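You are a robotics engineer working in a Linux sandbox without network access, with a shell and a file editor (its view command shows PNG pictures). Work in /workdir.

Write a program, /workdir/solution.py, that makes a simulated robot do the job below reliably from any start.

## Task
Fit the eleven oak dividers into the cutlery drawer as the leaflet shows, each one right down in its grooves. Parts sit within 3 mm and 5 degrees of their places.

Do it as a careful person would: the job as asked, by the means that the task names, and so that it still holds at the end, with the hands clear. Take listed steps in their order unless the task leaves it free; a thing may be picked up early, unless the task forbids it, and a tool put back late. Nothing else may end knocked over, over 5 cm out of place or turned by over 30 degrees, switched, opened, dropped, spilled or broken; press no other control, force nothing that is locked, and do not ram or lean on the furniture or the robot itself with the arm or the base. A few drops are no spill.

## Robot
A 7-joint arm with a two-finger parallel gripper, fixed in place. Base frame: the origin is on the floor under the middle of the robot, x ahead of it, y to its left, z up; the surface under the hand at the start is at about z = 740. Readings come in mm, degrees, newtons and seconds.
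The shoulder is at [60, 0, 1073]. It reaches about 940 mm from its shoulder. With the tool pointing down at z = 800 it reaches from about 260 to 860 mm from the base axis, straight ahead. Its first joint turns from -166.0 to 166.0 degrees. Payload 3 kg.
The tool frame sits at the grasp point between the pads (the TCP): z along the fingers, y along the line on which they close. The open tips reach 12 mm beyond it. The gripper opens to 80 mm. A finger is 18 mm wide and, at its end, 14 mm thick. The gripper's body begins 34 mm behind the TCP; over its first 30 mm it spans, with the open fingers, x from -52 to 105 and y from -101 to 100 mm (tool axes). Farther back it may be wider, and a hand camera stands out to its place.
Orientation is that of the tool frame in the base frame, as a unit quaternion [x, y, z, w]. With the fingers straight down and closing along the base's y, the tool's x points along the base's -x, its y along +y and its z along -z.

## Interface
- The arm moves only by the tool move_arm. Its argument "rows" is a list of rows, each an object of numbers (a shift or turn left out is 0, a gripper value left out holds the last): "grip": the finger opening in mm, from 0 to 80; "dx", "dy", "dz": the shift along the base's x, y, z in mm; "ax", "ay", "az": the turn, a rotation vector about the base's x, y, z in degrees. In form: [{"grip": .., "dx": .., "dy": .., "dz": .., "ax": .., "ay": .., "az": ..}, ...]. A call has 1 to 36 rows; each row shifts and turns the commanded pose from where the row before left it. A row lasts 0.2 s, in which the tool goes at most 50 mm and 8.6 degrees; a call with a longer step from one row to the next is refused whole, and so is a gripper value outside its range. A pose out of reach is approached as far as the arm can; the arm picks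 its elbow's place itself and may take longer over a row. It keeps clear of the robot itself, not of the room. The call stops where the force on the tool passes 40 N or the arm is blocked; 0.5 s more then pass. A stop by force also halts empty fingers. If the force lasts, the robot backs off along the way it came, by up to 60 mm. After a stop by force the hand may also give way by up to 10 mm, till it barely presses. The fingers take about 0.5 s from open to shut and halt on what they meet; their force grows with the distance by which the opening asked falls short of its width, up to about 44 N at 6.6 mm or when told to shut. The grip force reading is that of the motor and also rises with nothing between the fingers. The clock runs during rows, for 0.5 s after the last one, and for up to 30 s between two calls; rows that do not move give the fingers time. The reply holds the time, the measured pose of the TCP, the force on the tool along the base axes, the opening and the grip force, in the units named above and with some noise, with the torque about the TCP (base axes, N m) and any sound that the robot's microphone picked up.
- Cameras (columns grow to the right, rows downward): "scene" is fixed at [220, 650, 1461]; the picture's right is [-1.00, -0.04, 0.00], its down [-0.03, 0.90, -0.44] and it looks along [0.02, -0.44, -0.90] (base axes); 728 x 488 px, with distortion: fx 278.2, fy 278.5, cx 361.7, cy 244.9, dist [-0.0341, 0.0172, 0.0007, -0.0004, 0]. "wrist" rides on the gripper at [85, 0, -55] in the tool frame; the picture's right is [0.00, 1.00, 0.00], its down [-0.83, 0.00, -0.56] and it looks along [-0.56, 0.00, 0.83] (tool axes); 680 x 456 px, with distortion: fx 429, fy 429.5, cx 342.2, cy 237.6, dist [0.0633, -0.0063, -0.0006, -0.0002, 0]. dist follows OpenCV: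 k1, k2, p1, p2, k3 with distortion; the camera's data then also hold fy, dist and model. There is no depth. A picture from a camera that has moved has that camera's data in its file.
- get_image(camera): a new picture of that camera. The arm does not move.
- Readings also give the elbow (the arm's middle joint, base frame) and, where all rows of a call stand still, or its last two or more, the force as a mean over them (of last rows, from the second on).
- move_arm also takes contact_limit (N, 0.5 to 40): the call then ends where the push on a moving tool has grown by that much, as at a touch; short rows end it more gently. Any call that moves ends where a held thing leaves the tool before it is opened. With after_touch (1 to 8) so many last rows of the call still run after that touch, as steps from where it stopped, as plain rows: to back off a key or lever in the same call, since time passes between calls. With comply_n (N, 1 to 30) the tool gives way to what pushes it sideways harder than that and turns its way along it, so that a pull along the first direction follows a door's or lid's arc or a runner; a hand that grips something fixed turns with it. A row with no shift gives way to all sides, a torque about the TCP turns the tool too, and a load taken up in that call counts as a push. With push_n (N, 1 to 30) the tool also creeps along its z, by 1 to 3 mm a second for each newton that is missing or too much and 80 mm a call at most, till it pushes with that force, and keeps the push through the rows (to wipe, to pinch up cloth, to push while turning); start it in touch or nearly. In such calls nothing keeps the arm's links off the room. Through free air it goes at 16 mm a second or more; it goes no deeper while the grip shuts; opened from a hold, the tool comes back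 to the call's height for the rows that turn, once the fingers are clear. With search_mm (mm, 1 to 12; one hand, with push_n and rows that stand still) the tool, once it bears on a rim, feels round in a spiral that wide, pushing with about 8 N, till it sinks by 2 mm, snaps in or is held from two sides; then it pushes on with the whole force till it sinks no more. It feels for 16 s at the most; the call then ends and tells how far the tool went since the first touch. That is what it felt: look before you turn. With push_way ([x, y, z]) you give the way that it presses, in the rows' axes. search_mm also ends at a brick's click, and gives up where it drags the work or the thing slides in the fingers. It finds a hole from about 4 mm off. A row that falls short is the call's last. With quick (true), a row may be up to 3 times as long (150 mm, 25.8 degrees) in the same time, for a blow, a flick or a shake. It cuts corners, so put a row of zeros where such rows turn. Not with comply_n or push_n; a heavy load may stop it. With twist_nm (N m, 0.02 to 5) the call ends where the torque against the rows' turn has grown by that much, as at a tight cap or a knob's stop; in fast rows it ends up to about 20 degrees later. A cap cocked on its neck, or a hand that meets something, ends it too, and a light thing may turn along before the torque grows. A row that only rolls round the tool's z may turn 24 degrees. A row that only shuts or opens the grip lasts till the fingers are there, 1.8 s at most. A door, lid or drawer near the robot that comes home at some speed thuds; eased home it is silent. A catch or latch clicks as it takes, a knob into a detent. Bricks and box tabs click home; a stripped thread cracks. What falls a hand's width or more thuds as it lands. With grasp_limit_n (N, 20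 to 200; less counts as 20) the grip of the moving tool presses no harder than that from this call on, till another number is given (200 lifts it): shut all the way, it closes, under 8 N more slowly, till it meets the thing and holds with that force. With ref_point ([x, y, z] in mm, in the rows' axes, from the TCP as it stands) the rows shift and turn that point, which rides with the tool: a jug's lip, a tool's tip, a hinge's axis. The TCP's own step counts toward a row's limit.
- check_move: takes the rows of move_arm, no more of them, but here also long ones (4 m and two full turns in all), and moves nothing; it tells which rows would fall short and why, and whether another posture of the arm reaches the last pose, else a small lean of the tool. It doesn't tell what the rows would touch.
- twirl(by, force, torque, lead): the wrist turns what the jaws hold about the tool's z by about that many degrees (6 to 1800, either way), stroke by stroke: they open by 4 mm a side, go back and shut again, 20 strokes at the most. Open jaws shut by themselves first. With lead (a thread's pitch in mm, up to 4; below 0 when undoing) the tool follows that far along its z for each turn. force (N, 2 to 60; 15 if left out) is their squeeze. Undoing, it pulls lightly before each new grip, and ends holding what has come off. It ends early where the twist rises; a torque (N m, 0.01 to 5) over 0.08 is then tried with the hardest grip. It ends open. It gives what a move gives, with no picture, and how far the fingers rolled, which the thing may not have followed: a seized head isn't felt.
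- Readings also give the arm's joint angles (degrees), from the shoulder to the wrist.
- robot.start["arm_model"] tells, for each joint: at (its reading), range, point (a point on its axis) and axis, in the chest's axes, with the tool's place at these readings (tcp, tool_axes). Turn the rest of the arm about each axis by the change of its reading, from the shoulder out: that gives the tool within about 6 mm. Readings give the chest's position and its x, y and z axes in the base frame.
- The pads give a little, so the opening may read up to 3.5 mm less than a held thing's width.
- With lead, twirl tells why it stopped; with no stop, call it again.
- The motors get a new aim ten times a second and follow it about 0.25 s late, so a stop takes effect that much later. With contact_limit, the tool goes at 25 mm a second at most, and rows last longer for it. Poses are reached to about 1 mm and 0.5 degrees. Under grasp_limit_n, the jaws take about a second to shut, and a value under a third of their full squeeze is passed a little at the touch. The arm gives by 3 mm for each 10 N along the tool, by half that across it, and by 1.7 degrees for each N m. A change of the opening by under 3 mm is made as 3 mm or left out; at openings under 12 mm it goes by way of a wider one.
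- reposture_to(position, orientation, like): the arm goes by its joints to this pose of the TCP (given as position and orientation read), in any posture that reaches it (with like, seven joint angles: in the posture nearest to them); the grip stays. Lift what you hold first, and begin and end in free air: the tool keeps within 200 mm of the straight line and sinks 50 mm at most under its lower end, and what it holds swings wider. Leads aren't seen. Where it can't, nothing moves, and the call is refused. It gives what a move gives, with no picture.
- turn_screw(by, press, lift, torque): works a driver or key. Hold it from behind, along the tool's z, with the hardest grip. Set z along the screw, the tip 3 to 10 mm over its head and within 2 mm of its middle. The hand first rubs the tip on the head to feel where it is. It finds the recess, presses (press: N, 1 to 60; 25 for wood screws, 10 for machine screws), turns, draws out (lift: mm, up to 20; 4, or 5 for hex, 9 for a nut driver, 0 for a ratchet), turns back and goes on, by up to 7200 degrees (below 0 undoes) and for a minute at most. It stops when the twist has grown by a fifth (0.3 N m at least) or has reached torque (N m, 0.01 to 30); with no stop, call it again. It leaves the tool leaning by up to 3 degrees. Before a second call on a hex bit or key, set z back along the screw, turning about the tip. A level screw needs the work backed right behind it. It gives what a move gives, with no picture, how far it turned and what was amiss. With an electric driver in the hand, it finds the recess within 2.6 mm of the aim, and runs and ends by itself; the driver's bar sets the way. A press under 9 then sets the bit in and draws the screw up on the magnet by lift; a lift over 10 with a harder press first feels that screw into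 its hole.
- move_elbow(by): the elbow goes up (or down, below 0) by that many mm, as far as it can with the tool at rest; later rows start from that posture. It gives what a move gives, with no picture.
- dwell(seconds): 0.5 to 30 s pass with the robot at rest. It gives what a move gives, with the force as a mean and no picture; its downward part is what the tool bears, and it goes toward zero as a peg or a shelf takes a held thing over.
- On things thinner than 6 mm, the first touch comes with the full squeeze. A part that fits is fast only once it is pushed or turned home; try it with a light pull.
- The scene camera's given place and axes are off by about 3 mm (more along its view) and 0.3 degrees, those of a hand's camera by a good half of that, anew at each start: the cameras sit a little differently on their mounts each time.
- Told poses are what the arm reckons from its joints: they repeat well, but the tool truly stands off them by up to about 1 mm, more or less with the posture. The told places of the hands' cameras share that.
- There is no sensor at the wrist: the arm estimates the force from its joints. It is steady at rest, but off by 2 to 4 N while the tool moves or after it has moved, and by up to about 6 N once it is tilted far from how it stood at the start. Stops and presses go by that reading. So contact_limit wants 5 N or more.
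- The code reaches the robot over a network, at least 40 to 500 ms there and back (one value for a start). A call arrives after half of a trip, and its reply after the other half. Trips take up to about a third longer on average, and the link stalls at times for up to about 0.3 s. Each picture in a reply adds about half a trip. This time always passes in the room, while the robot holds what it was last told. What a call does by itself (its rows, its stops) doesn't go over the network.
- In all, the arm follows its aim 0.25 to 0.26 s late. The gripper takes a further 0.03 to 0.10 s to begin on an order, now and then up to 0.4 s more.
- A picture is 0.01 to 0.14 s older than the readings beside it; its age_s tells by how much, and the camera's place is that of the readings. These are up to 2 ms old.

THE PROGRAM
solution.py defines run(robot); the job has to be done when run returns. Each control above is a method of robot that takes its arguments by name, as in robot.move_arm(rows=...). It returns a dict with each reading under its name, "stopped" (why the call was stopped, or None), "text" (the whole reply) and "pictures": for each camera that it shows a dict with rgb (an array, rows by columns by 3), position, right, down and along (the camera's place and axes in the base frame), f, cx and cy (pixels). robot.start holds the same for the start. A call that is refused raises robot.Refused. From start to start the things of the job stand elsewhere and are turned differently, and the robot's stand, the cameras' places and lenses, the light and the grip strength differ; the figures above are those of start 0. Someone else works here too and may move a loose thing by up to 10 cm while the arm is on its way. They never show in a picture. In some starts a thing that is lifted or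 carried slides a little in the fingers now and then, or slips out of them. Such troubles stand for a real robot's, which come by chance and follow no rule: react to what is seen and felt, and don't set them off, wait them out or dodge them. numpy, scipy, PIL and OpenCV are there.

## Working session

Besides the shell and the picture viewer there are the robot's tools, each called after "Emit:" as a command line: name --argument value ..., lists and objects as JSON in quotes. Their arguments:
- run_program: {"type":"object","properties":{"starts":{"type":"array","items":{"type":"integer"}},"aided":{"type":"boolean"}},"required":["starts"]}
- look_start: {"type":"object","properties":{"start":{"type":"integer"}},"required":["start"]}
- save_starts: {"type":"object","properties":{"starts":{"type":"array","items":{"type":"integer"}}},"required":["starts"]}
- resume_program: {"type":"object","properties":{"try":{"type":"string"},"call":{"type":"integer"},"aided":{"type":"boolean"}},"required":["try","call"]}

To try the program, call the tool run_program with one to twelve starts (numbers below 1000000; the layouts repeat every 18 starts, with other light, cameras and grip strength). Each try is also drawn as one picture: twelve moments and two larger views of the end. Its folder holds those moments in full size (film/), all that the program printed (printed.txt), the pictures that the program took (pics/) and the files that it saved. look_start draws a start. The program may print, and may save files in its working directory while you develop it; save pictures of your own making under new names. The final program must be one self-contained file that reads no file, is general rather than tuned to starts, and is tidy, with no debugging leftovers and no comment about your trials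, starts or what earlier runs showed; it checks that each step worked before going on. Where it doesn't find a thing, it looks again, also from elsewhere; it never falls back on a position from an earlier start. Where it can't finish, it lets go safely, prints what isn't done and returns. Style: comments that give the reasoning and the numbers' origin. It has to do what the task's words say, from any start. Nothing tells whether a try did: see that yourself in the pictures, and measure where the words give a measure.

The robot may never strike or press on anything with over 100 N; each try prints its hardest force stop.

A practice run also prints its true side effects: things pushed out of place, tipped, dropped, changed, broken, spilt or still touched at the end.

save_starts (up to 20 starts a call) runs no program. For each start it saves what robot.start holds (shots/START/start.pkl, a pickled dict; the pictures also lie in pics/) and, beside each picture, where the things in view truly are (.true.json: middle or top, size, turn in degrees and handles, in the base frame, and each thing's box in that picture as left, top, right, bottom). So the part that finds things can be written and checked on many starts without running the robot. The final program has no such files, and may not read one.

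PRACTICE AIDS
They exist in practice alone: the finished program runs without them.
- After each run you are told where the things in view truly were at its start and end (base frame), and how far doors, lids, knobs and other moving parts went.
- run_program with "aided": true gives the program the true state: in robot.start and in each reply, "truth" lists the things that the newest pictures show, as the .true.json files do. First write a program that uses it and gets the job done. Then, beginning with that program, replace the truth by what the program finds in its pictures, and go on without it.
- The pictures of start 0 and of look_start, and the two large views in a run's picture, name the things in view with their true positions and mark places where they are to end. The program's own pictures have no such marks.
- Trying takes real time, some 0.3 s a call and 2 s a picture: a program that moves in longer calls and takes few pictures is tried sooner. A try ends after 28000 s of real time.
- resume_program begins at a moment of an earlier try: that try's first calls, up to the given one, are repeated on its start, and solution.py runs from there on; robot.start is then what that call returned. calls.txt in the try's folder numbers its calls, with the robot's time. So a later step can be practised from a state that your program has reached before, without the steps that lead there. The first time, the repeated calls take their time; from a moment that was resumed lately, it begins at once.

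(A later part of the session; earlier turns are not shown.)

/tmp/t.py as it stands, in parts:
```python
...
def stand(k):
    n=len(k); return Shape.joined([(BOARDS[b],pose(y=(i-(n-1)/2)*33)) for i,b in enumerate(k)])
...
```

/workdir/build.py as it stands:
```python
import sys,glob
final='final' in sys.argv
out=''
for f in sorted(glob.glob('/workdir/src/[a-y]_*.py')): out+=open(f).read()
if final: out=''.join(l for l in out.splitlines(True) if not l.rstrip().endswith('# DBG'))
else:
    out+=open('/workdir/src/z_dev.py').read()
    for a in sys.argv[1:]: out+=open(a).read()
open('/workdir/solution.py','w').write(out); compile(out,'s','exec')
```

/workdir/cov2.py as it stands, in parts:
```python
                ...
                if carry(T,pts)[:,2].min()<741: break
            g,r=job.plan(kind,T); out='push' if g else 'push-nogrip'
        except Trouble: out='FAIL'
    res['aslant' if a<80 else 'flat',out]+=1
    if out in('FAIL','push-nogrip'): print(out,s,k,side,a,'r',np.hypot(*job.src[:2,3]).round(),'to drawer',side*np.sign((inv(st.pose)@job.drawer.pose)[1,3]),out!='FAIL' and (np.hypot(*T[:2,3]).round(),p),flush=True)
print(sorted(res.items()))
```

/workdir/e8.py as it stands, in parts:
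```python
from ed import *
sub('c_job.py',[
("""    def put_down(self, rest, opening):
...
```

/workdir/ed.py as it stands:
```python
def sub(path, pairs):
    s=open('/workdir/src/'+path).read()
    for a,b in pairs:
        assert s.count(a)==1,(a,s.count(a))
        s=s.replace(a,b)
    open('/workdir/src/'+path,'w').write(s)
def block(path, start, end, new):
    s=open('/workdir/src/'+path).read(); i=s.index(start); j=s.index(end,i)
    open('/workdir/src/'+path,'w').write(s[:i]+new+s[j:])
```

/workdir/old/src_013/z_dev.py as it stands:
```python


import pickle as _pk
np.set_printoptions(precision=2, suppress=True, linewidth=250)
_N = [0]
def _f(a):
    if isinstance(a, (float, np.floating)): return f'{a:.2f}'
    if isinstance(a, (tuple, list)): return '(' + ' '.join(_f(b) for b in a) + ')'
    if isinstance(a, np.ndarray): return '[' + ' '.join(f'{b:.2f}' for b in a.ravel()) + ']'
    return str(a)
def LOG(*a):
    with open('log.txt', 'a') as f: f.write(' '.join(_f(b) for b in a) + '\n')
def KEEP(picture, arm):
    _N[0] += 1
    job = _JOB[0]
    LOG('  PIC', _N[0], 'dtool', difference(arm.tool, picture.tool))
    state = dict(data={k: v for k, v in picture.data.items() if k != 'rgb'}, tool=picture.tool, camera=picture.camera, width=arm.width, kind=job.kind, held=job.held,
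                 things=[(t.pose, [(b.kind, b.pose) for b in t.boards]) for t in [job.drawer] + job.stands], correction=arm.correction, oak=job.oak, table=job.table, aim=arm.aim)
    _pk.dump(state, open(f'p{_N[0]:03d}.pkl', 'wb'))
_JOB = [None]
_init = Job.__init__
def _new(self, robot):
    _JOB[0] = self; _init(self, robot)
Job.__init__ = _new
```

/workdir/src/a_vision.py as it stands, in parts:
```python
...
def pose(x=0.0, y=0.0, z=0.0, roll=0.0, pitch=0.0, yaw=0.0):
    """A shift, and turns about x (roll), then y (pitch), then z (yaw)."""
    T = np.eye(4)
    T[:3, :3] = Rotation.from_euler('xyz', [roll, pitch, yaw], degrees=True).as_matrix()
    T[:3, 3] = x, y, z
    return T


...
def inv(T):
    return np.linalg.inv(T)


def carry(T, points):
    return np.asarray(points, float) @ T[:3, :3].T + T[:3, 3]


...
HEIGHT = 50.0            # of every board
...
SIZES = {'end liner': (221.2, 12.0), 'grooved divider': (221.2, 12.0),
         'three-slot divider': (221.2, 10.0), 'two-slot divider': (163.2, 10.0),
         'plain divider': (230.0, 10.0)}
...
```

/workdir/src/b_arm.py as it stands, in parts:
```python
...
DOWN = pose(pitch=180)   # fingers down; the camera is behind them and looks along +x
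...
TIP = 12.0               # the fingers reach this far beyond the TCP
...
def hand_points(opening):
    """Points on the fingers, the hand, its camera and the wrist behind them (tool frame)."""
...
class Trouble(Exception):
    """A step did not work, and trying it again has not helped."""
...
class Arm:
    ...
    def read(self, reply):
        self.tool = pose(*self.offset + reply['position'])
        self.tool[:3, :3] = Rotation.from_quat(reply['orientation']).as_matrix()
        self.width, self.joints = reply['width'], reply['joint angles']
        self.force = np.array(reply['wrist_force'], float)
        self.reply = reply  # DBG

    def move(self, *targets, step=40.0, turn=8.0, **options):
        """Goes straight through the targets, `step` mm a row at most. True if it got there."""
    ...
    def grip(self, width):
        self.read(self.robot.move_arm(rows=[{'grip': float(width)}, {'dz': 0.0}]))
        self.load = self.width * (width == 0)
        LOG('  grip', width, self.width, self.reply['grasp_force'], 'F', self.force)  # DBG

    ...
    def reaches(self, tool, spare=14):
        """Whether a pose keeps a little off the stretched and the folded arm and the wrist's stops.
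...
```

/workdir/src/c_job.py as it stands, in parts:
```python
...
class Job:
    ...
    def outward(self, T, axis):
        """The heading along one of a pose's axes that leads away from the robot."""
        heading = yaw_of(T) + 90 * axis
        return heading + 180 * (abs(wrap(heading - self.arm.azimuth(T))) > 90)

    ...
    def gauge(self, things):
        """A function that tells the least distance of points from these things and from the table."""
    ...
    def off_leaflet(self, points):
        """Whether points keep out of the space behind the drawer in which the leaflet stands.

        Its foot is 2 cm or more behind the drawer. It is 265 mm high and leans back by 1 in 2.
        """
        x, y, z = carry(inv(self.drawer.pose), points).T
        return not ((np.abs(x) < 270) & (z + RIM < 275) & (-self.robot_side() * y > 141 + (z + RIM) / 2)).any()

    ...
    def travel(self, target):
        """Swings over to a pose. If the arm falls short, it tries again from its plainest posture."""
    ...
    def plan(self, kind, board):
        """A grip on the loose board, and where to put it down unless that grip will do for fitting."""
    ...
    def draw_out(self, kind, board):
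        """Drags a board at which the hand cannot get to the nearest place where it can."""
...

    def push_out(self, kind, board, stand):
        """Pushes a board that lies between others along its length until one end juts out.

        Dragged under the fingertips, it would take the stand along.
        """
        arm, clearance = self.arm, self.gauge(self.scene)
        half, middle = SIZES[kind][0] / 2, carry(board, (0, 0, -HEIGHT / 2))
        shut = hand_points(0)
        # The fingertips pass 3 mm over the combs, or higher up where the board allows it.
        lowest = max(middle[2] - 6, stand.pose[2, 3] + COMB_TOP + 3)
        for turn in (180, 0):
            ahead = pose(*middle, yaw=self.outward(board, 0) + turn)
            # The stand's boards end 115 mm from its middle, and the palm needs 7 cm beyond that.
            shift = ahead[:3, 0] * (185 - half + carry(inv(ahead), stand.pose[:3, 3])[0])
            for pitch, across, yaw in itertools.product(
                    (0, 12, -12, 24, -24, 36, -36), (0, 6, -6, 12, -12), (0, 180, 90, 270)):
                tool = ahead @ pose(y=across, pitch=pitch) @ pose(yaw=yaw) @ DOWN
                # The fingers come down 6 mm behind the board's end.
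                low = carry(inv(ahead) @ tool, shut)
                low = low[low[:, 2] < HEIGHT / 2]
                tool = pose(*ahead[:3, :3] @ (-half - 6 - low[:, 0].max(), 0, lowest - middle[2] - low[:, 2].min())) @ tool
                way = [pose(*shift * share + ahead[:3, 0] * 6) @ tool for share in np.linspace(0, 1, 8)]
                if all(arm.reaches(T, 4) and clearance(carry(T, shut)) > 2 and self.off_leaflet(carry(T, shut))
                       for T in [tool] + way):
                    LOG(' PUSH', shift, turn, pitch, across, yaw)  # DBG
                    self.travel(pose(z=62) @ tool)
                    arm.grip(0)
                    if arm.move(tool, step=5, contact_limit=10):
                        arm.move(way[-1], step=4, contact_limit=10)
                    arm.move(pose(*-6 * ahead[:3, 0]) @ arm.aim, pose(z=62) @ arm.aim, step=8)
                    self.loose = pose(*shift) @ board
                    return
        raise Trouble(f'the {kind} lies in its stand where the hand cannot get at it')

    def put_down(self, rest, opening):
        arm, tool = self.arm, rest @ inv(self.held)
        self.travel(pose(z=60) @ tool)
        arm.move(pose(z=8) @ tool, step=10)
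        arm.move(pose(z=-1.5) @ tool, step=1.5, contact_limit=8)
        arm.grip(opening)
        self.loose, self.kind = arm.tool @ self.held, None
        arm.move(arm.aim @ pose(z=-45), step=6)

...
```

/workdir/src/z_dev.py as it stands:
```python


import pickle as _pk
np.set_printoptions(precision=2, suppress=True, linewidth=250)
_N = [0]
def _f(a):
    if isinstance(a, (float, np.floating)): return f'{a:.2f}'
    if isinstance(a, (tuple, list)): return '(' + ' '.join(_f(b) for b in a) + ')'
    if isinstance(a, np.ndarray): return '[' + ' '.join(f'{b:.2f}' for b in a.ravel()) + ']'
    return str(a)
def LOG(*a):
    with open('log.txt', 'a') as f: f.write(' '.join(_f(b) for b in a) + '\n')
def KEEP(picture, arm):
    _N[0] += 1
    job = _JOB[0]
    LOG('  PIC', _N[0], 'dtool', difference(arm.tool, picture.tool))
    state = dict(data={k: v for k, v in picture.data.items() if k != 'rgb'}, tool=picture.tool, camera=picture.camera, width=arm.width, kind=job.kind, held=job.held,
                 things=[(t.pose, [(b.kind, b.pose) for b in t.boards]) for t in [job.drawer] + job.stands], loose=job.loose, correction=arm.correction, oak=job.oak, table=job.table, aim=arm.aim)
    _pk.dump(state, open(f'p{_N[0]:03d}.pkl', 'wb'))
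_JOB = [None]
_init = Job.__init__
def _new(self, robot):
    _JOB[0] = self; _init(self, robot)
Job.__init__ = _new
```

```bash
cd /workdir && python build.py && (timeout 280 python cov2.py 1 200 > v/c1.txt & timeout 280 python cov2.py 2 200 > v/c2.txt; wait; cat v/c1.txt v/c2.txt)
```

```text
push-nogrip 14 7 1 29 r 811.0 to drawer 1.0 (np.float64(900.0), 9)
push-nogrip 8 8 -1 90 r 718.0 to drawer -1.0 (np.float64(805.0), 9)
push-nogrip 16 2 1 90 r 791.0 to drawer -1.0 (np.float64(883.0), 9)
push-nogrip 3 6 1 28 r 829.0 to drawer 1.0 (np.float64(921.0), 9)
push-nogrip 1 7 1 58 r 799.0 to drawer 1.0 (np.float64(893.0), 9)
push-nogrip 9 8 -1 90 r 799.0 to drawer -1.0 (np.float64(880.0), 9)
push-nogrip 15 9 -1 90 r 814.0 to drawer -1.0 (np.float64(889.0), 9)
push-nogrip 10 1 -1 46 r 830.0 to drawer 1.0 (np.float64(883.0), 9)
push-nogrip 15 9 -1 90 r 814.0 to drawer -1.0 (np.float64(900.0), 9)
push-nogrip 11 2 -1 55 r 792.0 to drawer 1.0 (np.float64(834.0), 9)
push-nogrip 16 8 -1 90 r 857.0 to drawer -1.0 (np.float64(922.0), 9)
push-nogrip 2 5 -1 38 r 748.0 to drawer -1.0 (np.float64(862.0), 9)
push-nogrip 12 2 1 90 r 743.0 to drawer -1.0 (np.float64(832.0), 9)
push-nogrip 7 0 1 43 r 671.0 to drawer -1.0 (np.float64(753.0), 9)
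push-nogrip 6 7 -1 36 r 830.0 to drawer -1.0 (np.float64(908.0), 9)
push-nogrip 5 9 -1 90 r 784.0 to drawer -1.0 (np.float64(868.0), 9)
push-nogrip 3 6 1 24 r 829.0 to drawer 1.0 (np.float64(921.0), 9)
push-nogrip 16 9 -1 90 r 849.0 to drawer -1.0 (np.float64(917.0), 9)
push-nogrip 2 5 -1 38 r 748.0 to drawer -1.0 (np.float64(857.0), 9)
push-nogrip 15 7 -1 41 r 844.0 to drawer -1.0 (np.float64(926.0), 9)
push-nogrip 7 0 1 40 r 671.0 to drawer -1.0 (np.float64(748.0), 9)
push-nogrip 10 2 -1 62 r 813.0 to drawer 1.0 (np.float64(866.0), 9)
push-nogrip 15 6 -1 41 r 785.0 to drawer -1.0 (np.float64(870.0), 9)
push-nogrip 11 1 -1 40 r 814.0 to drawer 1.0 (np.float64(860.0), 9)
push-nogrip 14 9 -1 90 r 797.0 to drawer -1.0 (np.float64(886.0), 9)
push-nogrip 3 5 -1 46 r 805.0 to drawer -1.0 (np.float64(919.0), 9)
push-nogrip 3 9 -1 90 r 843.0 to drawer -1.0 (np.float64(934.0), 9)
push-nogrip 6 8 -1 90 r 743.0 to drawer -1.0 (np.float64(816.0), 9)
push-nogrip 3 7 -1 38 r 858.0 to drawer -1.0 (np.float64(968.0), 9)
push-nogrip 12 2 1 90 r 743.0 to drawer -1.0 (np.float64(835.0), 9)
push-nogrip 9 7 -1 59 r 870.0 to drawer -1.0 (np.float64(970.0), 9)
push-nogrip 15 6 1 60 r 785.0 to drawer 1.0 (np.float64(813.0), 9)
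push-nogrip 9 7 -1 40 r 870.0 to drawer -1.0 (np.float64(971.0), 9)
push-nogrip 13 6 1 54 r 713.0 to drawer 1.0 (np.float64(601.0), 9)
push-nogrip 16 7 -1 38 r 847.0 to drawer -1.0 (np.float64(956.0), 9)
push-nogrip 11 8 -1 90 r 733.0 to drawer -1.0 (np.float64(653.0), 9)
push-nogrip 1 6 1 35 r 781.0 to drawer 1.0 (np.float64(666.0), 9)
push-nogrip 16 2 1 90 r 791.0 to drawer -1.0 (np.float64(879.0), 9)
push-nogrip 10 2 -1 50 r 813.0 to drawer 1.0 (np.float64(867.0), 9)
push-nogrip 15 6 -1 45 r 785.0 to drawer -1.0 (np.float64(870.0), 9)
push-nogrip 17 2 1 80 r 746.0 to drawer -1.0 (np.float64(843.0), 9)
push-nogrip 1 6 1 38 r 781.0 to drawer 1.0 (np.float64(666.0), 9)
push-nogrip 3 2 -1 49 r 633.0 to drawer 1.0 (np.float64(552.0), 9)
push-nogrip 11 8 -1 90 r 733.0 to drawer -1.0 (np.float64(653.0), 9)
push-nogrip 9 6 -1 46 r 822.0 to drawer -1.0 (np.float64(925.0), 9)
push-nogrip 13 2 1 90 r 746.0 to drawer -1.0 (np.float64(831.0), 9)
push-nogrip 3 2 -1 46 r 633.0 to drawer 1.0 (np.float64(552.0), 9)
push-nogrip 16 6 1 45 r 852.0 to drawer 1.0 (np.float64(964.0), 9)
[(('aslant', 'grip'), 1), (('aslant', 'push'), 64), (('aslant', 'push-nogrip'), 30), (('flat', 'grip'), 58), (('flat', 'push'), 9), (('flat', 'push-nogrip'), 18)]
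push-nogrip 17 2 1 90 r 746.0 to drawer -1.0 (np.float64(835.0), 9)
push-nogrip 0 2 1 90 r 728.0 to drawer -1.0 (np.float64(820.0), 9)
push-nogrip 17 2 -1 40 r 746.0 to drawer 1.0 (np.float64(800.0), 9)
push-nogrip 11 6 1 38 r 724.0 to drawer 1.0 (np.float64(629.0), 9)
push-nogrip 1 0 1 60 r 669.0 to drawer -1.0 (np.float64(610.0), 9)
push-nogrip 16 0 1 43 r 769.0 to drawer -1.0 (np.float64(867.0), 9)
push-nogrip 11 6 1 41 r 724.0 to drawer 1.0 (np.float64(629.0), 9)
push-nogrip 11 0 1 41 r 751.0 to drawer -1.0 (np.float64(843.0), 9)
push-nogrip 1 7 1 37 r 799.0 to drawer 1.0 (np.float64(895.0), 9)
push-nogrip 14 7 -1 41 r 811.0 to drawer -1.0 (np.float64(921.0), 9)
push-nogrip 6 7 1 37 r 830.0 to drawer 1.0 (np.float64(862.0), 9)
push-nogrip 15 6 1 41 r 785.0 to drawer 1.0 (np.float64(813.0), 9)
push-nogrip 16 2 1 90 r 791.0 to drawer -1.0 (np.float64(878.0), 9)
push-nogrip 5 1 1 45 r 758.0 to drawer -1.0 (np.float64(843.0), 9)
push-nogrip 3 5 -1 41 r 805.0 to drawer -1.0 (np.float64(919.0), 9)
push-nogrip 17 2 -1 41 r 746.0 to drawer 1.0 (np.float64(800.0), 9)
push-nogrip 16 8 -1 90 r 857.0 to drawer -1.0 (np.float64(921.0), 9)
push-nogrip 17 1 1 39 r 764.0 to drawer -1.0 (np.float64(846.0), 9)
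push-nogrip 8 5 -1 30 r 702.0 to drawer -1.0 (np.float64(813.0), 9)
push-nogrip 10 1 1 45 r 830.0 to drawer -1.0 (np.float64(912.0), 9)
push-nogrip 6 8 -1 90 r 743.0 to drawer -1.0 (np.float64(830.0), 9)
push-nogrip 16 2 -1 41 r 791.0 to drawer 1.0 (np.float64(858.0), 9)
push-nogrip 6 8 -1 90 r 743.0 to drawer -1.0 (np.float64(824.0), 9)
push-nogrip 11 6 1 37 r 724.0 to drawer 1.0 (np.float64(629.0), 9)
push-nogrip 6 8 -1 90 r 743.0 to drawer -1.0 (np.float64(817.0), 9)
push-nogrip 2 0 1 40 r 679.0 to drawer -1.0 (np.float64(775.0), 9)
push-nogrip 12 1 1 58 r 760.0 to drawer -1.0 (np.float64(846.0), 9)
push-nogrip 14 9 -1 90 r 797.0 to drawer -1.0 (np.float64(881.0), 9)
push-nogrip 16 9 -1 90 r 849.0 to drawer -1.0 (np.float64(917.0), 9)
push-nogrip 15 7 -1 30 r 844.0 to drawer -1.0 (np.float64(921.0), 9)
push-nogrip 17 1 1 41 r 764.0 to drawer -1.0 (np.float64(845.0), 9)
push-nogrip 16 5 -1 57 r 863.0 to drawer -1.0 (np.float64(963.0), 9)
push-nogrip 10 1 1 36 r 830.0 to drawer -1.0 (np.float64(918.0), 9)
push-nogrip 1 6 1 41 r 781.0 to drawer 1.0 (np.float64(669.0), 9)
push-nogrip 7 1 1 41 r 744.0 to drawer -1.0 (np.float64(823.0), 9)
push-nogrip 3 5 -1 46 r 805.0 to drawer -1.0 (np.float64(919.0), 9)
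push-nogrip 9 6 1 39 r 822.0 to drawer 1.0 (np.float64(880.0), 9)
push-nogrip 16 1 1 44 r 804.0 to drawer -1.0 (np.float64(891.0), 9)
push-nogrip 2 7 1 59 r 818.0 to drawer 1.0 (np.float64(889.0), 9)
push-nogrip 9 7 -1 38 r 870.0 to drawer -1.0 (np.float64(971.0), 9)
push-nogrip 2 8 -1 90 r 764.0 to drawer -1.0 (np.float64(854.0), 9)
push-nogrip 11 3 -1 90 r 771.0 to drawer 1.0 (np.float64(798.0), 9)
push-nogrip 2 9 -1 82 r 799.0 to drawer -1.0 (np.float64(893.0), 9)
push-nogrip 16 0 1 41 r 769.0 to drawer -1.0 (np.float64(865.0), 9)
push-nogrip 6 7 -1 58 r 830.0 to drawer -1.0 (np.float64(913.0), 9)
[(('aslant', 'push'), 70), (('aslant', 'push-nogrip'), 33), (('flat', 'grip'), 52), (('flat', 'push'), 14), (('flat', 'push-nogrip'), 12)]
```

```bash
cd /workdir && sed -n 330,680p src/a_vision.py
```

```text
        # A parabola through the samples one pixel to each side gives the fraction of a pixel.
        centre = uv + self.normals * steps[1:-1][best][:, None]
        a, c = (picture.strength(centre + s * self.normals, self.normals) for s in (-1, 1))
        shift = np.clip(0.5 * (a - c) / np.minimum(a + c - 2 * self.strength, -1e-6), -0.5, 0.5)
        self.found = centre + self.normals * shift[:, None]
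        self.weights = np.clip((self.strength - FAINTEST / 2) / (2 * FAINTEST), 0, 1)

    def misses(self, in_camera):
        uv = self.picture.pixels(carry(in_camera, self.points))
        return ((uv - self.found) * self.normals).sum(1)


class Fit:
    """Fits shapes to pictures by robust least squares over a list of numbers x.

    `views` lists (picture, shape); `poses(x)` gives each shape's pose in its camera's frame.
    x starts at 0 and is drawn back toward it by `spread`, its expected size. The edges are
    matched anew for each of the `reaches`. `support` is the share of the visible edge points that
    lie on an edge of the picture, `error` the standard deviation that is left in x.
    """

    def __init__(self, views, poses, spread, reaches=(4, 3, 2, 2)):
        x, prior = np.zeros(len(spread)), 1 / np.square(spread, dtype=float)
        for reach in reaches:
            matches = [Match(*view, T, reach) for view, T in zip(views, poses(x))]

            def misses(x):
                return np.concatenate([m.misses(T) for m, T in zip(matches, poses(x))])

            start = left = misses(x)
            J = np.array([(misses(x + 0.01 * e) - start) / 0.01 for e in np.eye(len(x))]).T
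            trust = np.concatenate([m.weights for m in matches])
            for scale in np.linspace(reach / 2, reach / 5, 5):
                weighted = J.T * (trust / (1 + (left / scale) ** 2))
                normal = weighted @ J + np.diag(prior)
                step = -np.linalg.solve(normal, weighted @ start + prior * x)
                left = start + J @ step
            x = x + step
        self.x, self.error = x, np.sqrt(np.diag(np.linalg.inv(normal)))
        self.points = np.concatenate([m.points for m in matches])
        self.along = np.concatenate([m.along for m in matches])
        self.hits = (np.abs(left) < 1) & (np.concatenate([m.strength for m in matches]) > FAINTEST)
        self.count = len(left)
        self.support = self.hits.sum() / max(self.count, 1)

    def support_along(self, axis):
        """Support and number of the edge points that run along one axis of the shape."""
        hits = self.hits[np.abs(self.along[:, axis]) > 0.9]
        return hits.sum() / max(len(hits), 1), len(hits)


def fit_flat(picture, shape, guess, reaches=(6, 4, 3, 2, 2)):
    """Refines the pose of a thing that stands level, as `pose`.

    Its height is left a millimetre free: by that much the arm's own reckoning varies with posture.
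    """
    def place(x):
        return guess @ pose(*x[:3], yaw=x[3])

    fit = Fit([(picture, shape)], lambda x: [inv(picture.camera) @ place(x)], (10, 10, 1, 5), reaches)
    fit.pose = place(fit.x)
    return fit


def oakness(rgb):
    """Red over blue, as a logarithm: 0.4 more for the oak than for the drawer or the table."""
    return np.log((rgb[..., 0] + 4) / (rgb[..., 2] + 4))


def scan(picture, shape, centre, half, yaws, oak=None, count=3):
    """The likeliest level poses of a shape within `half` of a centre, at the centre's height.

    The picture is redrawn from above in that plane, where the shape's top has its true size and
    can be matched by correlation. Edge directions are compared as doubled angles, so that it does
    not matter which side is the brighter, and clutter of all directions cancels out. With `oak`,
    only edges of things redder than that count. Gives (score, pose) pairs, the best first.
    """
    top = shape.only(np.abs(shape.points[:, 2]) < 0.1)
    radius = half + np.linalg.norm(top.points, axis=1).max()
    size = fft.next_fast_len(int(min(2 * radius, 480)))
    step = 2 * radius / size
    axis = (np.arange(size) - size // 2) * step
    grid = np.stack([*np.meshgrid(axis, axis), np.zeros((size, size))], -1) + centre
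    uv = picture.project(grid)
    plan = cv2.GaussianBlur(sample(picture.rgb, uv), (0, 0), 0.8)
    slope = cv2.Sobel(plan, cv2.CV_32F, 1, 0) + 1j * cv2.Sobel(plan, cv2.CV_32F, 0, 1)
    doubled = (slope ** 2).sum(2) / 64
    field = doubled / (np.abs(doubled) + 16)
    usable = cv2.erode(picture.sees(uv).astype(np.uint8), np.ones((5, 5)))
    if oak is not None:
        usable &= cv2.dilate((oakness(plan) > oak).astype(np.uint8), np.ones((3, 3)))
    spectrum = fft.fft2((field * usable).astype(np.complex64))
    inside = np.abs(axis) <= half
    found = []
    for yaw in yaws:
        turn = pose(yaw=yaw)
        cells = np.round(carry(turn, top.points)[:, :2] / step).astype(int) % size
        along = carry(turn, top.along)
        template = np.zeros((size, size), np.complex64)
        np.add.at(template, (cells[:, 1], cells[:, 0]), -(along[:, 0] + 1j * along[:, 1]) ** 2)
        score = fft.ifft2(spectrum * fft.fft2(template).conj()).real * inside * inside[:, None]
        for _ in range(count):
            row, column = np.unravel_index(score.argmax(), score.shape)
            found.append((score[row, column] / len(cells), pose(*grid[row, column], yaw=yaw)))
            score[np.ix_(np.abs(axis - axis[row]) < 20, np.abs(axis - axis[column]) < 20)] = 0
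    best = []
    for score, T in sorted(found, key=lambda item: -item[0]):
        if all(np.linalg.norm(T[:3, 3] - other[:3, 3]) > 20 for _, other in best):
            best.append((score, T))
            if len(best) == count:
                break
    return best


# ---------------------------------------------------------------- the board in the fingers
# The flat of the pads fixes it sideways, but it can slide and pivot between them. The camera
# looks down on its near end from 5 cm, and along its top to the fingers.


def grip_on(held):
    """The middle of the pads' hold, about which a board pivots, in the board's frame."""
    return pose(*inv(held)[:3, 3] * [1, 0, 1] - [0, 0, 5])


def crease_pixel(picture, kind, held):
    """Where the middle of the near end's upper edge appears, for one pose or many."""
    x = (SIZES[kind][0] / 2 - 0.5) * np.sign(held[..., 0, 0].mean())
    return picture.project((picture.tool @ held @ (x, 0, -0.1, 1))[..., :3])


def crease_row(picture, kind, held):
    """The row in which the picture shows that edge.

    The edge is eased and shows as a band of some 9 rows. It needs no particular ground behind
    it: going up the picture along the smooth top, it is the first sharp change of colour. The
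    edge of a shadow is spread over 20 rows or more and is filtered out.
    """
    column = np.clip(crease_pixel(picture, kind, held)[0], 100, 580)
    strip = picture.data['rgb'][:, int(column) - 12:int(column) + 13].mean(1)
    slope = ndimage.gaussian_filter1d(np.log(strip + 4), 1, axis=0, order=1)
    change = np.linalg.norm(slope - ndimage.median_filter(slope, (21, 1)), axis=1)
    rows = np.arange(len(change))
    # The window stops 30 mm short of the fingers, and so of the first slot.
    stop = carry(picture.tool @ held, (inv(held)[0, 3] + 30 * np.sign(held[0, 0]), 0, 0))
    window = (rows > 8) & (rows < np.clip(picture.project(stop)[1], 50, 440))
    band = np.maximum(change - 2 * np.percentile(change[window], 30), 0) * window
    smooth = ndimage.gaussian_filter1d(band, 3)
    last = rows[smooth >= min(0.5 * smooth.max(), 0.015)].max()
    band = band * (rows > last - 15) * (rows <= last)
    return band @ rows / max(band.sum(), 1e-9)


def pivoted(picture, kind, held, rows):
    """`held`, pivoted about the grip so far that the crease appears so many rows lower."""
    grip = grip_on(held)
    poses = held @ grip @ poses_from([0], [0], [0], [0], span(20, 0.25), [0])[0] @ inv(grip)
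    shifts = crease_pixel(picture, kind, poses)[:, 1] - crease_pixel(picture, kind, held)[1]
    return poses[np.abs(shifts - rows).argmin()]


def silhouette(kind, eye):
    """The outline of a held board's near end as seen from `eye`.

    The points lie where the lines of sight graze the eased edges.
    """
    x, y = np.array(SIZES[kind]) / 2 - EASED
    end = np.sign(eye[0])
    path = [(end * (x - 75), y, -EASED), (end * x, y, -EASED)]
    path += [(end * x, y, EASED - HEIGHT)] * int(abs(eye[0]) > x + EASED)
    path += [(a, -b, c) for a, b, c in path[::-1]]
    shape = Shape.from_edges(list(zip(path, path[1:])), np.zeros((0, 2, 3)), 1.0)
    shape.points += EASED * end * unit(np.cross(eye - shape.points, shape.along))
    return shape.only((np.abs(shape.points[:, :1] - LANES).min(1) > NOTCH / 2 + 1.5) | (kind not in CROSSWISE))


def fit_held(picture, kind, guess):
    """The pose of the held board in the tool's frame, as `pose`, from a picture over pale ground.

    The top's width and taper give height and pitch, the end's edges the place along the board.
    """
    to_camera = inv(picture.camera) @ picture.tool
    grip, hue = grip_on(guess), oakness(picture.rgb)
    crease = crease_row(picture, kind, guess)

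    def outline_at(T):
        return silhouette(kind, inv(to_camera @ T)[:3, 3])

    def best(T, width, *ranges):
        """Of T moved about the grip, the pose that has oak inside its outline and none outside."""
        moves, rows = poses_from(*ranges, [0])
        poses = T @ grip @ moves @ inv(grip)
        off = np.abs(crease_pixel(picture, kind, poses)[:, 1] - crease)
        poses, rows = (values[off < off.min() + 6] for values in (poses, rows))
        uv, normals, scale = shape_pixels(picture, outline_at(T).only(slice(0, None, 2)), picture.tool @ poses)
        outward = normals * width * np.sign(T[0, 0])
        blurred = cv2.GaussianBlur(hue, (0, 0), width / 2)
        step = sample(blurred, uv - outward) - sample(blurred, uv + outward)
        # Capped, so that one glaring edge cannot outweigh the rest; nearer poses win a tie.
        score = (np.clip(step, -0.1, 0.4) * scale * picture.sees(uv)).sum(1)
        return poses[(score - 0.1 * np.linalg.norm(rows, axis=1)).argmax()]

    def refined(start, loose):
        def place(x):
            return start @ grip @ pose(*x) @ inv(grip)

        fit = Fit([(picture, outline_at(start))], lambda x: [to_camera @ place(x)],
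                  (3, 1, loose, 1, loose, 0.5), (3, 3, 2, 2, 2))
        fit.pose, fit.crease = place(fit.x), crease
        return fit

    rough = best(guess, 3.5, span(14, 1), span(1.4, 0.7), span(9, 1.5), [0], span(18, 1.5))
    moved = refined(best(rough, 2, span(2, 0.5), span(0.4, 0.2), span(3, 1), [0], span(3, 0.5)), 3)
    # A sheen on the eased edges can feign a millimetre or two of height. So the board is taken
    # to have kept its height and pitch unless the picture clearly says otherwise.
    kept = refined(best(guess, 2, span(2, 0.25), span(1.6, 0.1), [0], span(1, 1), [0]), 0.01)
    LOG('   kept', kept.hits.sum(), kept.count, 'moved', moved.hits.sum(), moved.count, parts_of(inv(grip) @ inv(guess) @ moved.pose @ grip))  # DBG
    return moved if moved.support > min(0.96, 1.18 * kept.support) else kept


# ---------------------------------------------------------------- a board that lies anyhow


def novel_edges(picture, known, oak):
    """Straight edges at oak that no known thing explains, and a blurred field of their directions.

    `known` lists (shape, pose) pairs. The edges come as pairs of rays to their ends. The field
    holds doubled angles, as in scan().
    """
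    usable = 1 - picture.blind
    usable &= cv2.dilate((oakness(picture.rgb) > oak).astype(np.uint8), np.ones((7, 7)))
    explained = np.zeros(usable.shape + (2,), np.float32)
    for shape, T in known:
        shape = shape.only(~hidden(inv(inv(picture.camera) @ T)[:3, 3], shape.points, shape.boxes))
        uv, normals, _ = (values[0] for values in shape_pixels(picture, shape, T[None]))
        for point, (x, y) in zip(np.round(uv).astype(int).tolist(), normals):
            cv2.circle(explained, point, 3, (x * x - y * y, 2 * x * y), -1)
    # Logarithms make an edge in the shade count as much as one in the light.
    light = np.log(picture.rgb + 12) * 100
    slope = cv2.Sobel(light, cv2.CV_32F, 1, 0) + 1j * cv2.Sobel(light, cv2.CV_32F, 0, 1)
    doubled = (slope ** 2).sum(2) / 64
    field = doubled / (np.abs(doubled) + 25)
    field = np.stack([field.real, field.imag], -1).astype(np.float32) * usable[..., None]
    field *= ((field * explained).sum(2) <= 0.9 * np.linalg.norm(field, axis=2))[..., None]
    grey = np.clip(light.mean(2) - 300, 0, 255).astype(np.uint8)
    ends = cv2.createLineSegmentDetector().detect(grey)[0].reshape(-1, 2, 2).astype(float)
    ends = ends[np.linalg.norm(ends[:, 1] - ends[:, 0], axis=1) > 25]
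    uv = ends[:, :1] + (ends[:, 1:] - ends[:, :1]) * np.linspace(0, 1, 12)[:, None]
    normals = unit(ends[:, 1:] - ends[:, :1])[..., ::-1] * [1, -1]
    return picture.rays(ends)[agreement(field, uv, normals).mean(1) > 0.2], cv2.GaussianBlur(field, (0, 0), 1.5)


def agreement(field, uv, normals):
    """How clearly a field of doubled angles has edges with these normals at these pixels."""
    values, x, y = sample(field, uv), normals[..., 0], normals[..., 1]
    return values[..., 0] * (x * x - y * y) + values[..., 1] * 2 * x * y


def lines_in_space(pictures, edges):
    """Pairs of end points of the lines in which edges of two pictures can meet."""
    lines = [np.zeros((0, 2, 3))]
    for (a, rays), (b, others) in itertools.combinations(zip(pictures, edges), 2):
        eye, other_eye = a.camera[:3, 3], b.camera[:3, 3]
        # Each edge spans a plane with its eye; the rays of the one picture meet the other's planes.
        planes, other_planes = (unit(np.cross(r[:, 0], r[:, 1])) for r in (rays, others))
        here = (other_planes @ (other_eye - eye))[:, None] / (np.einsum('iek,jk->ije', rays, other_planes) + 1e-9)
        there = (planes @ (eye - other_eye))[:, None, None] / (np.einsum('jek,ik->ije', others, planes) + 1e-9)
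        ends = np.concatenate([eye + here[..., None] * rays[:, None], other_eye + there[..., None] * others], 2)
        along = unit(ends[:, :, 1] - ends[:, :, 0])
        steps = np.einsum('ijek,ijk->ije', ends - ends[:, :, :1], along)
        first, last = np.maximum(steps[..., 2:].min(2), 0), np.minimum(steps[..., 2:].max(2), steps[..., 1])
        keep = (last - first > 12) & (np.abs(planes @ other_planes.T) < np.cos(np.radians(10)))
        keep &= (np.ptp(steps, axis=2) < 240) & (np.abs(ends[..., 2] - TABLE_Z - 115) < 120).all(2)
        reach = np.stack([steps.min(2), steps.max(2)], 2)
        lines.append((ends[:, :, :1] + reach[..., None] * along[:, :, None])[keep])
    return np.concatenate(lines)


def locate(pictures, kind, known, oak, guesses=()):
    """Fits of a loose board to pictures from several sides, the best first.

    Its straight edges are triangulated. The board is then rolled about each likely line and slid
    along it until its other edges show too. `depth` is how far it would reach into known things.
    """
    edges, fields = zip(*(novel_edges(picture, known, oak) for picture in pictures))
    half = np.array([*SIZES[kind], HEIGHT]) / 2
    box = corners(-half + 0.3, half - 0.3)
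    frame = Shape.from_edges([(a, b) for a, b in itertools.combinations(box, 2)
                              if (a != b).sum() == 1 and a[1] == b[1]], np.zeros((0, 2, 3)), 12.0)
    sides = np.sign(frame.points) * (np.abs(frame.along) < 0.5)
    inside = poses_from(np.linspace(-half[0] + 4, half[0] - 4, 28), [0], span(20, 10), [0], [0], [0])[1][:, :3]

    def depth(points):
        free = [distances(carry(inv(T), points), shape.boxes) for shape, T in known]
        return -np.min(free + [points[:, 2] - TABLE_Z], axis=0)

    def evidence(poses, weights):
        """For the box at each pose, how well the pictures show those edges that face them."""
        total = 0
        for picture, field in zip(pictures, fields):
            eyes = (inv(poses) @ picture.camera)[:, None, :3, 3]
            uv, normals, _ = shape_pixels(picture, frame, poses)
            total += (agreement(field, uv, normals) * (sides * eyes > half).any(2)) @ weights
        return total

    lines = lines_in_space(pictures, edges)
    points = lines[:, :1] + (lines[:, 1:] - lines[:, :1]) * np.linspace(0, 1, 10)[:, None]
    along, lengths = unit(lines[:, 1] - lines[:, 0]), np.linalg.norm(lines[:, 1] - lines[:, 0], axis=1)
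    shown = [agreement(field, *edge_pixels(picture, carry(inv(picture.camera), points),
                                           along[:, None] @ picture.camera[:3, :3])[:2]).mean(1)
             for picture, field in zip(pictures, fields)]
    # Any two pictures agree on their own line, so it is the others that tell.
    order = np.argsort(-np.sort(shown, 0)[:-1].sum(0) * np.sqrt(lengths))[:300]
    rolls = poses_from([0], [0], [0], np.arange(0, 360, 4), [0], [0])[0]
    rolls = np.concatenate([rolls @ pose(0, half[1] - 0.3, side * (half[2] - 0.3)) for side in (1, -1)])
    slides = poses_from(span(half[0], 2), [0], [0], [0], [0], [0])[0]
    lengthwise = np.abs(frame.along[:, 0])
    found = []
    for i in [i for i in order if np.median(depth(points[i])) < -2][:40]:
        across = unit(np.cross((0.01, 0, 1), along[i]))
        line = pose(*points[i].mean(0))
        line[:3, :3] = np.c_[along[i], across, np.cross(along[i], across)]
        for j in np.argsort(-evidence(line @ rolls, lengthwise))[:4]:
            poses = line @ slides @ rolls[j]
            scores = evidence(poses, 2 - lengthwise)
            if depth(carry(poses[scores.argmax()], inside)).max() < 4:
                found.append((scores.max(), poses[scores.argmax()]))
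    starts = [T @ pose(z=-half[2]) for T in guesses]
    for _, T in sorted(found, key=lambda item: -item[0]):
        others = [carry(other, box) for other in starts]
        apart = [np.linalg.norm(carry(T, box)[:, None] - other, axis=2).min(1).max() for other in others]
        if len(starts) < 8 and min(apart, default=99) > 5:
            starts.append(T)

    def refined(middle):
        def place(x):
            return middle @ pose(*x) @ pose(z=half[2])

        fit = Fit([(picture, BOARDS[kind]) for picture in pictures],
                  lambda x: [inv(picture.camera) @ place(x) for picture in pictures],
                  (5, 5, 5, 8, 3, 3), (6, 4, 3, 2, 2))
        fit.pose = place(fit.x)
        fit.depth = depth(carry(fit.pose @ pose(z=-half[2]), inside)).max()
        return fit

    # Turned over about its length, a board has its slots or grooves on the other side.
    fits = [refined(T @ pose(roll=roll)) for T in starts for roll in (0, 180)]
    # It neither reaches into other things nor floats: its middle plane is about 5 mm from its bed.
    return sorted((fit for fit in fits if -10 < fit.depth < 1), key=lambda fit: -fit.hits.sum() * fit.support)
```

```bash
cd /workdir && cat ed.py && python - <<'E'
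from ed import *
block('c_job.py','    def push_out(','    def put_down(','''    def push_out(self, kind, board, stand):
        """Pushes a board that lies between others along its length until one end juts out.

        Dragged under the fingertips, it would take the stand along.
        """
        arm, clearance, shut = self.arm, self.gauge(self.scene), hand_points(0)
        half, middle = SIZES[kind][0] / 2, carry(board, (0, 0, -HEIGHT / 2))
        # Toward the robot, if the far end is within reach: the end that juts out has to be.
        for turn, pitch, yaw in itertools.product((180, 0), (0, -12, 12, -24, 24, -33, -42), (0, 180, 90, 270)):
            ahead = pose(*middle, yaw=self.outward(board, 0) + turn)
            # The stand's boards end 115 mm from its middle, and the palm needs 7 cm beyond that.
            shift = 185 - half + carry(inv(ahead), stand.pose[:3, 3])[0]
            face = carry(inv(ahead) @ board, [(0, 0, -z) for z in range(5, 50, 5)])
            lean = pose(pitch=-pitch) @ pose(yaw=yaw) @ DOWN
            tips = carry(lean, shut[shut[:, 2] == TIP])
            for across, height in itertools.product((0, 5, -5, 10, -10), (-6, -1, 4, 9)):
                # The fingertips start 6 mm behind the board and have to cover some of its end face.
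                at = np.array([-half - 6 - tips[:, 0].max(), across, height - tips[tips[:, 0].argmax(), 2]])
                if not ((face[:, 2] > height + 1) & (np.abs(face[:, 1] - across) < tips[:, 1].max())).any():
                    continue
                way = [ahead @ pose(*at + (x, 0, 0)) @ lean for x in np.linspace(0, shift + 6, 8)]
                if all(arm.reaches(T, 4) and clearance(carry(T, shut)) > 2 and self.off_leaflet(carry(T, shut))
                       for T in way):
                    LOG(' PUSH', shift, turn, pitch, across, height, yaw)  # DBG
                    self.travel(pose(z=62) @ way[0])
                    arm.grip(0)
                    if arm.move(way[0], step=5, contact_limit=10):
                        arm.move(way[-1], step=4, contact_limit=10)
                    arm.move(pose(*-6 * ahead[:3, 0]) @ arm.aim, pose(z=62) @ arm.aim, step=8)
                    self.loose = pose(*shift * ahead[:3, 0]) @ board
                    return
        raise Trouble(f'the {kind} lies in its stand where the hand cannot get at it')

''')
E
python build.py && (timeout 280 python cov2.py 1 200 > v/c1.txt & timeout 280 python cov2.py 2 200 > v/c2.txt; wait; tail -n 28 v/c1.txt; tail -1 v/c2.txt)
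```

```text
def sub(path, pairs):
    s=open('/workdir/src/'+path).read()
    for a,b in pairs:
        assert s.count(a)==1,(a,s.count(a))
        s=s.replace(a,b)
    open('/workdir/src/'+path,'w').write(s)
def block(path, start, end, new):
    s=open('/workdir/src/'+path).read(); i=s.index(start); j=s.index(end,i)
    open('/workdir/src/'+path,'w').write(s[:i]+new+s[j:])
push-nogrip 7 0 1 43 r 671.0 to drawer -1.0 (np.float64(753.0), 9)
FAIL 5 9 -1 90 r 784.0 to drawer -1.0 False
FAIL 8 9 -1 90 r 754.0 to drawer -1.0 False
FAIL 4 9 -1 90 r 654.0 to drawer -1.0 False
FAIL 16 9 -1 90 r 849.0 to drawer -1.0 False
push-nogrip 15 7 -1 41 r 844.0 to drawer -1.0 (np.float64(926.0), 9)
FAIL 12 8 -1 90 r 681.0 to drawer -1.0 False
push-nogrip 7 0 1 40 r 671.0 to drawer -1.0 (np.float64(748.0), 9)
push-nogrip 10 2 -1 62 r 813.0 to drawer 1.0 (np.float64(866.0), 9)
push-nogrip 11 1 -1 40 r 814.0 to drawer 1.0 (np.float64(860.0), 9)
FAIL 14 9 -1 90 r 797.0 to drawer -1.0 False
FAIL 3 9 -1 90 r 843.0 to drawer -1.0 False
FAIL 6 8 -1 90 r 743.0 to drawer -1.0 False
push-nogrip 3 7 -1 38 r 858.0 to drawer -1.0 (np.float64(968.0), 9)
FAIL 12 2 1 90 r 743.0 to drawer -1.0 False
push-nogrip 9 7 -1 59 r 870.0 to drawer -1.0 (np.float64(970.0), 9)
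push-nogrip 9 7 -1 40 r 870.0 to drawer -1.0 (np.float64(971.0), 9)
push-nogrip 13 6 1 54 r 713.0 to drawer 1.0 (np.float64(601.0), 9)
FAIL 11 8 -1 90 r 733.0 to drawer -1.0 False
push-nogrip 1 6 1 35 r 781.0 to drawer 1.0 (np.float64(666.0), 9)
FAIL 3 3 -1 90 r 632.0 to drawer 1.0 False
FAIL 16 2 1 90 r 791.0 to drawer -1.0 False
push-nogrip 10 2 -1 50 r 813.0 to drawer 1.0 (np.float64(867.0), 9)
push-nogrip 1 6 1 38 r 781.0 to drawer 1.0 (np.float64(666.0), 9)
push-nogrip 3 2 -1 49 r 633.0 to drawer 1.0 (np.float64(552.0), 9)
FAIL 11 8 -1 90 r 733.0 to drawer -1.0 False
push-nogrip 9 6 -1 46 r 822.0 to drawer -1.0 (np.float64(925.0), 9)
[(('aslant', 'push'), 69), (('aslant', 'push-nogrip'), 17), (('flat', 'FAIL'), 25), (('flat', 'grip'), 54), (('flat', 'push'), 1)]
[(('aslant', 'push'), 77), (('aslant', 'push-nogrip'), 15), (('flat', 'FAIL'), 23), (('flat', 'grip'), 44), (('flat', 'push'), 1)]
```

```bash
cd /workdir && python - <<'E'
from ed import *
sub('c_job.py',[('(-6, -1, 4, 9)','(-6, -2, 4, 9)')])
s=open('cov2.py').read()
s=s.replace("g,r=job.plan(kind,T); out='push' if g else 'push-nogrip'","""g,r=job.plan(kind,T); out='push' if g else 'push-nogrip'
            if not g:
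                job.drag=lambda *a:None
                try: job.draw_out(kind,T); out='push-drag'
                except Trouble: pass""")
open('cov2.py','w').write(s)
E
python build.py && (timeout 480 python cov2.py 1 300 > v/c1.txt & timeout 480 python cov2.py 2 300 > v/c2.txt; wait; tail -n 28 v/c1.txt; tail -1 v/c2.txt)
```

```text
push-nogrip 16 2 1 90 r 791.0 to drawer -1.0 (np.float64(883.0), 9)
push-nogrip 9 8 -1 90 r 799.0 to drawer -1.0 (np.float64(880.0), 9)
push-nogrip 15 9 -1 90 r 814.0 to drawer -1.0 (np.float64(889.0), 9)
push-nogrip 10 1 -1 46 r 830.0 to drawer 1.0 (np.float64(883.0), 9)
push-nogrip 15 9 -1 90 r 814.0 to drawer -1.0 (np.float64(900.0), 9)
push-nogrip 11 2 -1 55 r 792.0 to drawer 1.0 (np.float64(834.0), 9)
push-nogrip 16 8 -1 90 r 857.0 to drawer -1.0 (np.float64(922.0), 9)
push-nogrip 16 9 -1 90 r 849.0 to drawer -1.0 (np.float64(917.0), 9)
push-nogrip 15 7 -1 41 r 844.0 to drawer -1.0 (np.float64(926.0), 9)
push-nogrip 10 2 -1 62 r 813.0 to drawer 1.0 (np.float64(866.0), 9)
push-nogrip 11 1 -1 40 r 814.0 to drawer 1.0 (np.float64(860.0), 9)
push-nogrip 14 9 -1 90 r 797.0 to drawer -1.0 (np.float64(886.0), 9)
push-nogrip 3 9 -1 90 r 843.0 to drawer -1.0 (np.float64(934.0), 9)
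push-nogrip 6 8 -1 90 r 743.0 to drawer -1.0 (np.float64(816.0), 9)
push-nogrip 3 7 -1 38 r 858.0 to drawer -1.0 (np.float64(968.0), 9)
push-nogrip 9 7 -1 59 r 870.0 to drawer -1.0 (np.float64(970.0), 9)
push-nogrip 9 7 -1 40 r 870.0 to drawer -1.0 (np.float64(971.0), 9)
push-nogrip 13 6 1 54 r 713.0 to drawer 1.0 (np.float64(601.0), 9)
push-nogrip 11 8 -1 90 r 733.0 to drawer -1.0 (np.float64(653.0), 9)
push-nogrip 1 6 1 35 r 781.0 to drawer 1.0 (np.float64(666.0), 9)
push-nogrip 16 2 1 90 r 791.0 to drawer -1.0 (np.float64(879.0), 9)
push-nogrip 10 2 -1 50 r 813.0 to drawer 1.0 (np.float64(867.0), 9)
push-nogrip 1 6 1 38 r 781.0 to drawer 1.0 (np.float64(666.0), 9)
push-nogrip 11 8 -1 90 r 733.0 to drawer -1.0 (np.float64(653.0), 9)
push-nogrip 9 6 -1 46 r 822.0 to drawer -1.0 (np.float64(925.0), 9)
push-nogrip 16 6 1 45 r 852.0 to drawer 1.0 (np.float64(748.0), 9)
[(('aslant', 'grip'), 1), (('aslant', 'push'), 79), (('aslant', 'push-drag'), 5), (('aslant', 'push-nogrip'), 14), (('flat', 'grip'), 64), (('flat', 'push'), 17), (('flat', 'push-nogrip'), 12)]
[(('aslant', 'push'), 93), (('aslant', 'push-drag'), 3), (('aslant', 'push-nogrip'), 17), (('flat', 'FAIL'), 1), (('flat', 'grip'), 59), (('flat', 'push'), 20), (('flat', 'push-nogrip'), 8)]
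```

```bash
cd /workdir && python mkresume.py 'job.pick=lambda k: None; job.fit(place); print("fitted")' 021_start1:83
```

```text
021_start1 call 393
```

Emit:
resume_program --try "021_start1" --call 393

```text
start 1: the program ran to its end; ended at 888 s after 39 calls; force stops 0; side effects: cd cross2 was dropped, not set down; cd liner2 was dropped, not set down; cd short2 was dropped, not set down; picture: runs/030_start1/film.png
truly, at the start (base frame, mm): drawer carcass middle [519.0, 319.0, 792.0], turned -44.0 degrees; end liner middle [255.0, 663.0, 771.0], turned 41.0 degrees; end liner middle [319.0, 588.0, 771.0], turned 41.0 degrees; grooved divider middle [276.0, 638.0, 771.0], turned 41.0 degrees; three-slot divider middle [233.0, 688.0, 771.0], turned 41.0 degrees; three-slot divider middle [298.0, 613.0, 771.0], turned 41.0 degrees; two-slot divider middle [765.0, 74.0, 771.0], turned 14.0 degrees; two-slot divider middle [781.0, 10.0, 771.0], turned 14.0 degrees; two-slot divider middle [797.0, -54.0, 771.0], turned 14.0 degrees; plain divider middle [773.0, 42.0, 771.0], turned 14.0 degrees; plain divider middle [789.0, -22.0, 771.0], turned 14.0 degrees; plain divider middle [805.0, -86.0, 771.0], turned 14.0 degrees; slotted stand middle [785.0, -6.0, 749.0], turned -76.0 degrees
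truly, at the end (base frame, mm): drawer carcass middle [518.0, 321.0, 792.0], turned -44.0 degrees; end liner middle [680.0, 167.0, 777.0], turned 46.0 degrees; end liner middle [385.0, 449.0, 777.0], turned -134.0 degrees; grooved divider middle [556.0, 285.0, 777.0], turned 46.0 degrees; three-slot divider middle [638.0, 207.0, 777.0], turned 46.0 degrees; three-slot divider middle [598.0, 245.0, 777.0], turned -134.0 degrees; two-slot divider middle [618.0, 226.0, 777.0], turned -44.0 degrees; two-slot divider middle [675.0, -4.0, 769.0], turned 16.0 degrees; two-slot divider middle [796.0, -55.0, 771.0], turned 15.0 degrees; plain divider middle [770.0, 44.0, 771.0], turned 15.0 degrees; plain divider middle [788.0, -23.0, 771.0], turned 14.0 degrees; plain divider middle [804.0, -87.0, 771.0], turned 14.0 degrees; slotted stand middle [783.0, -7.0, 749.0], turned -75.0 degrees
TROUBLE the two-slot divider lies where the hand cannot get at it
```

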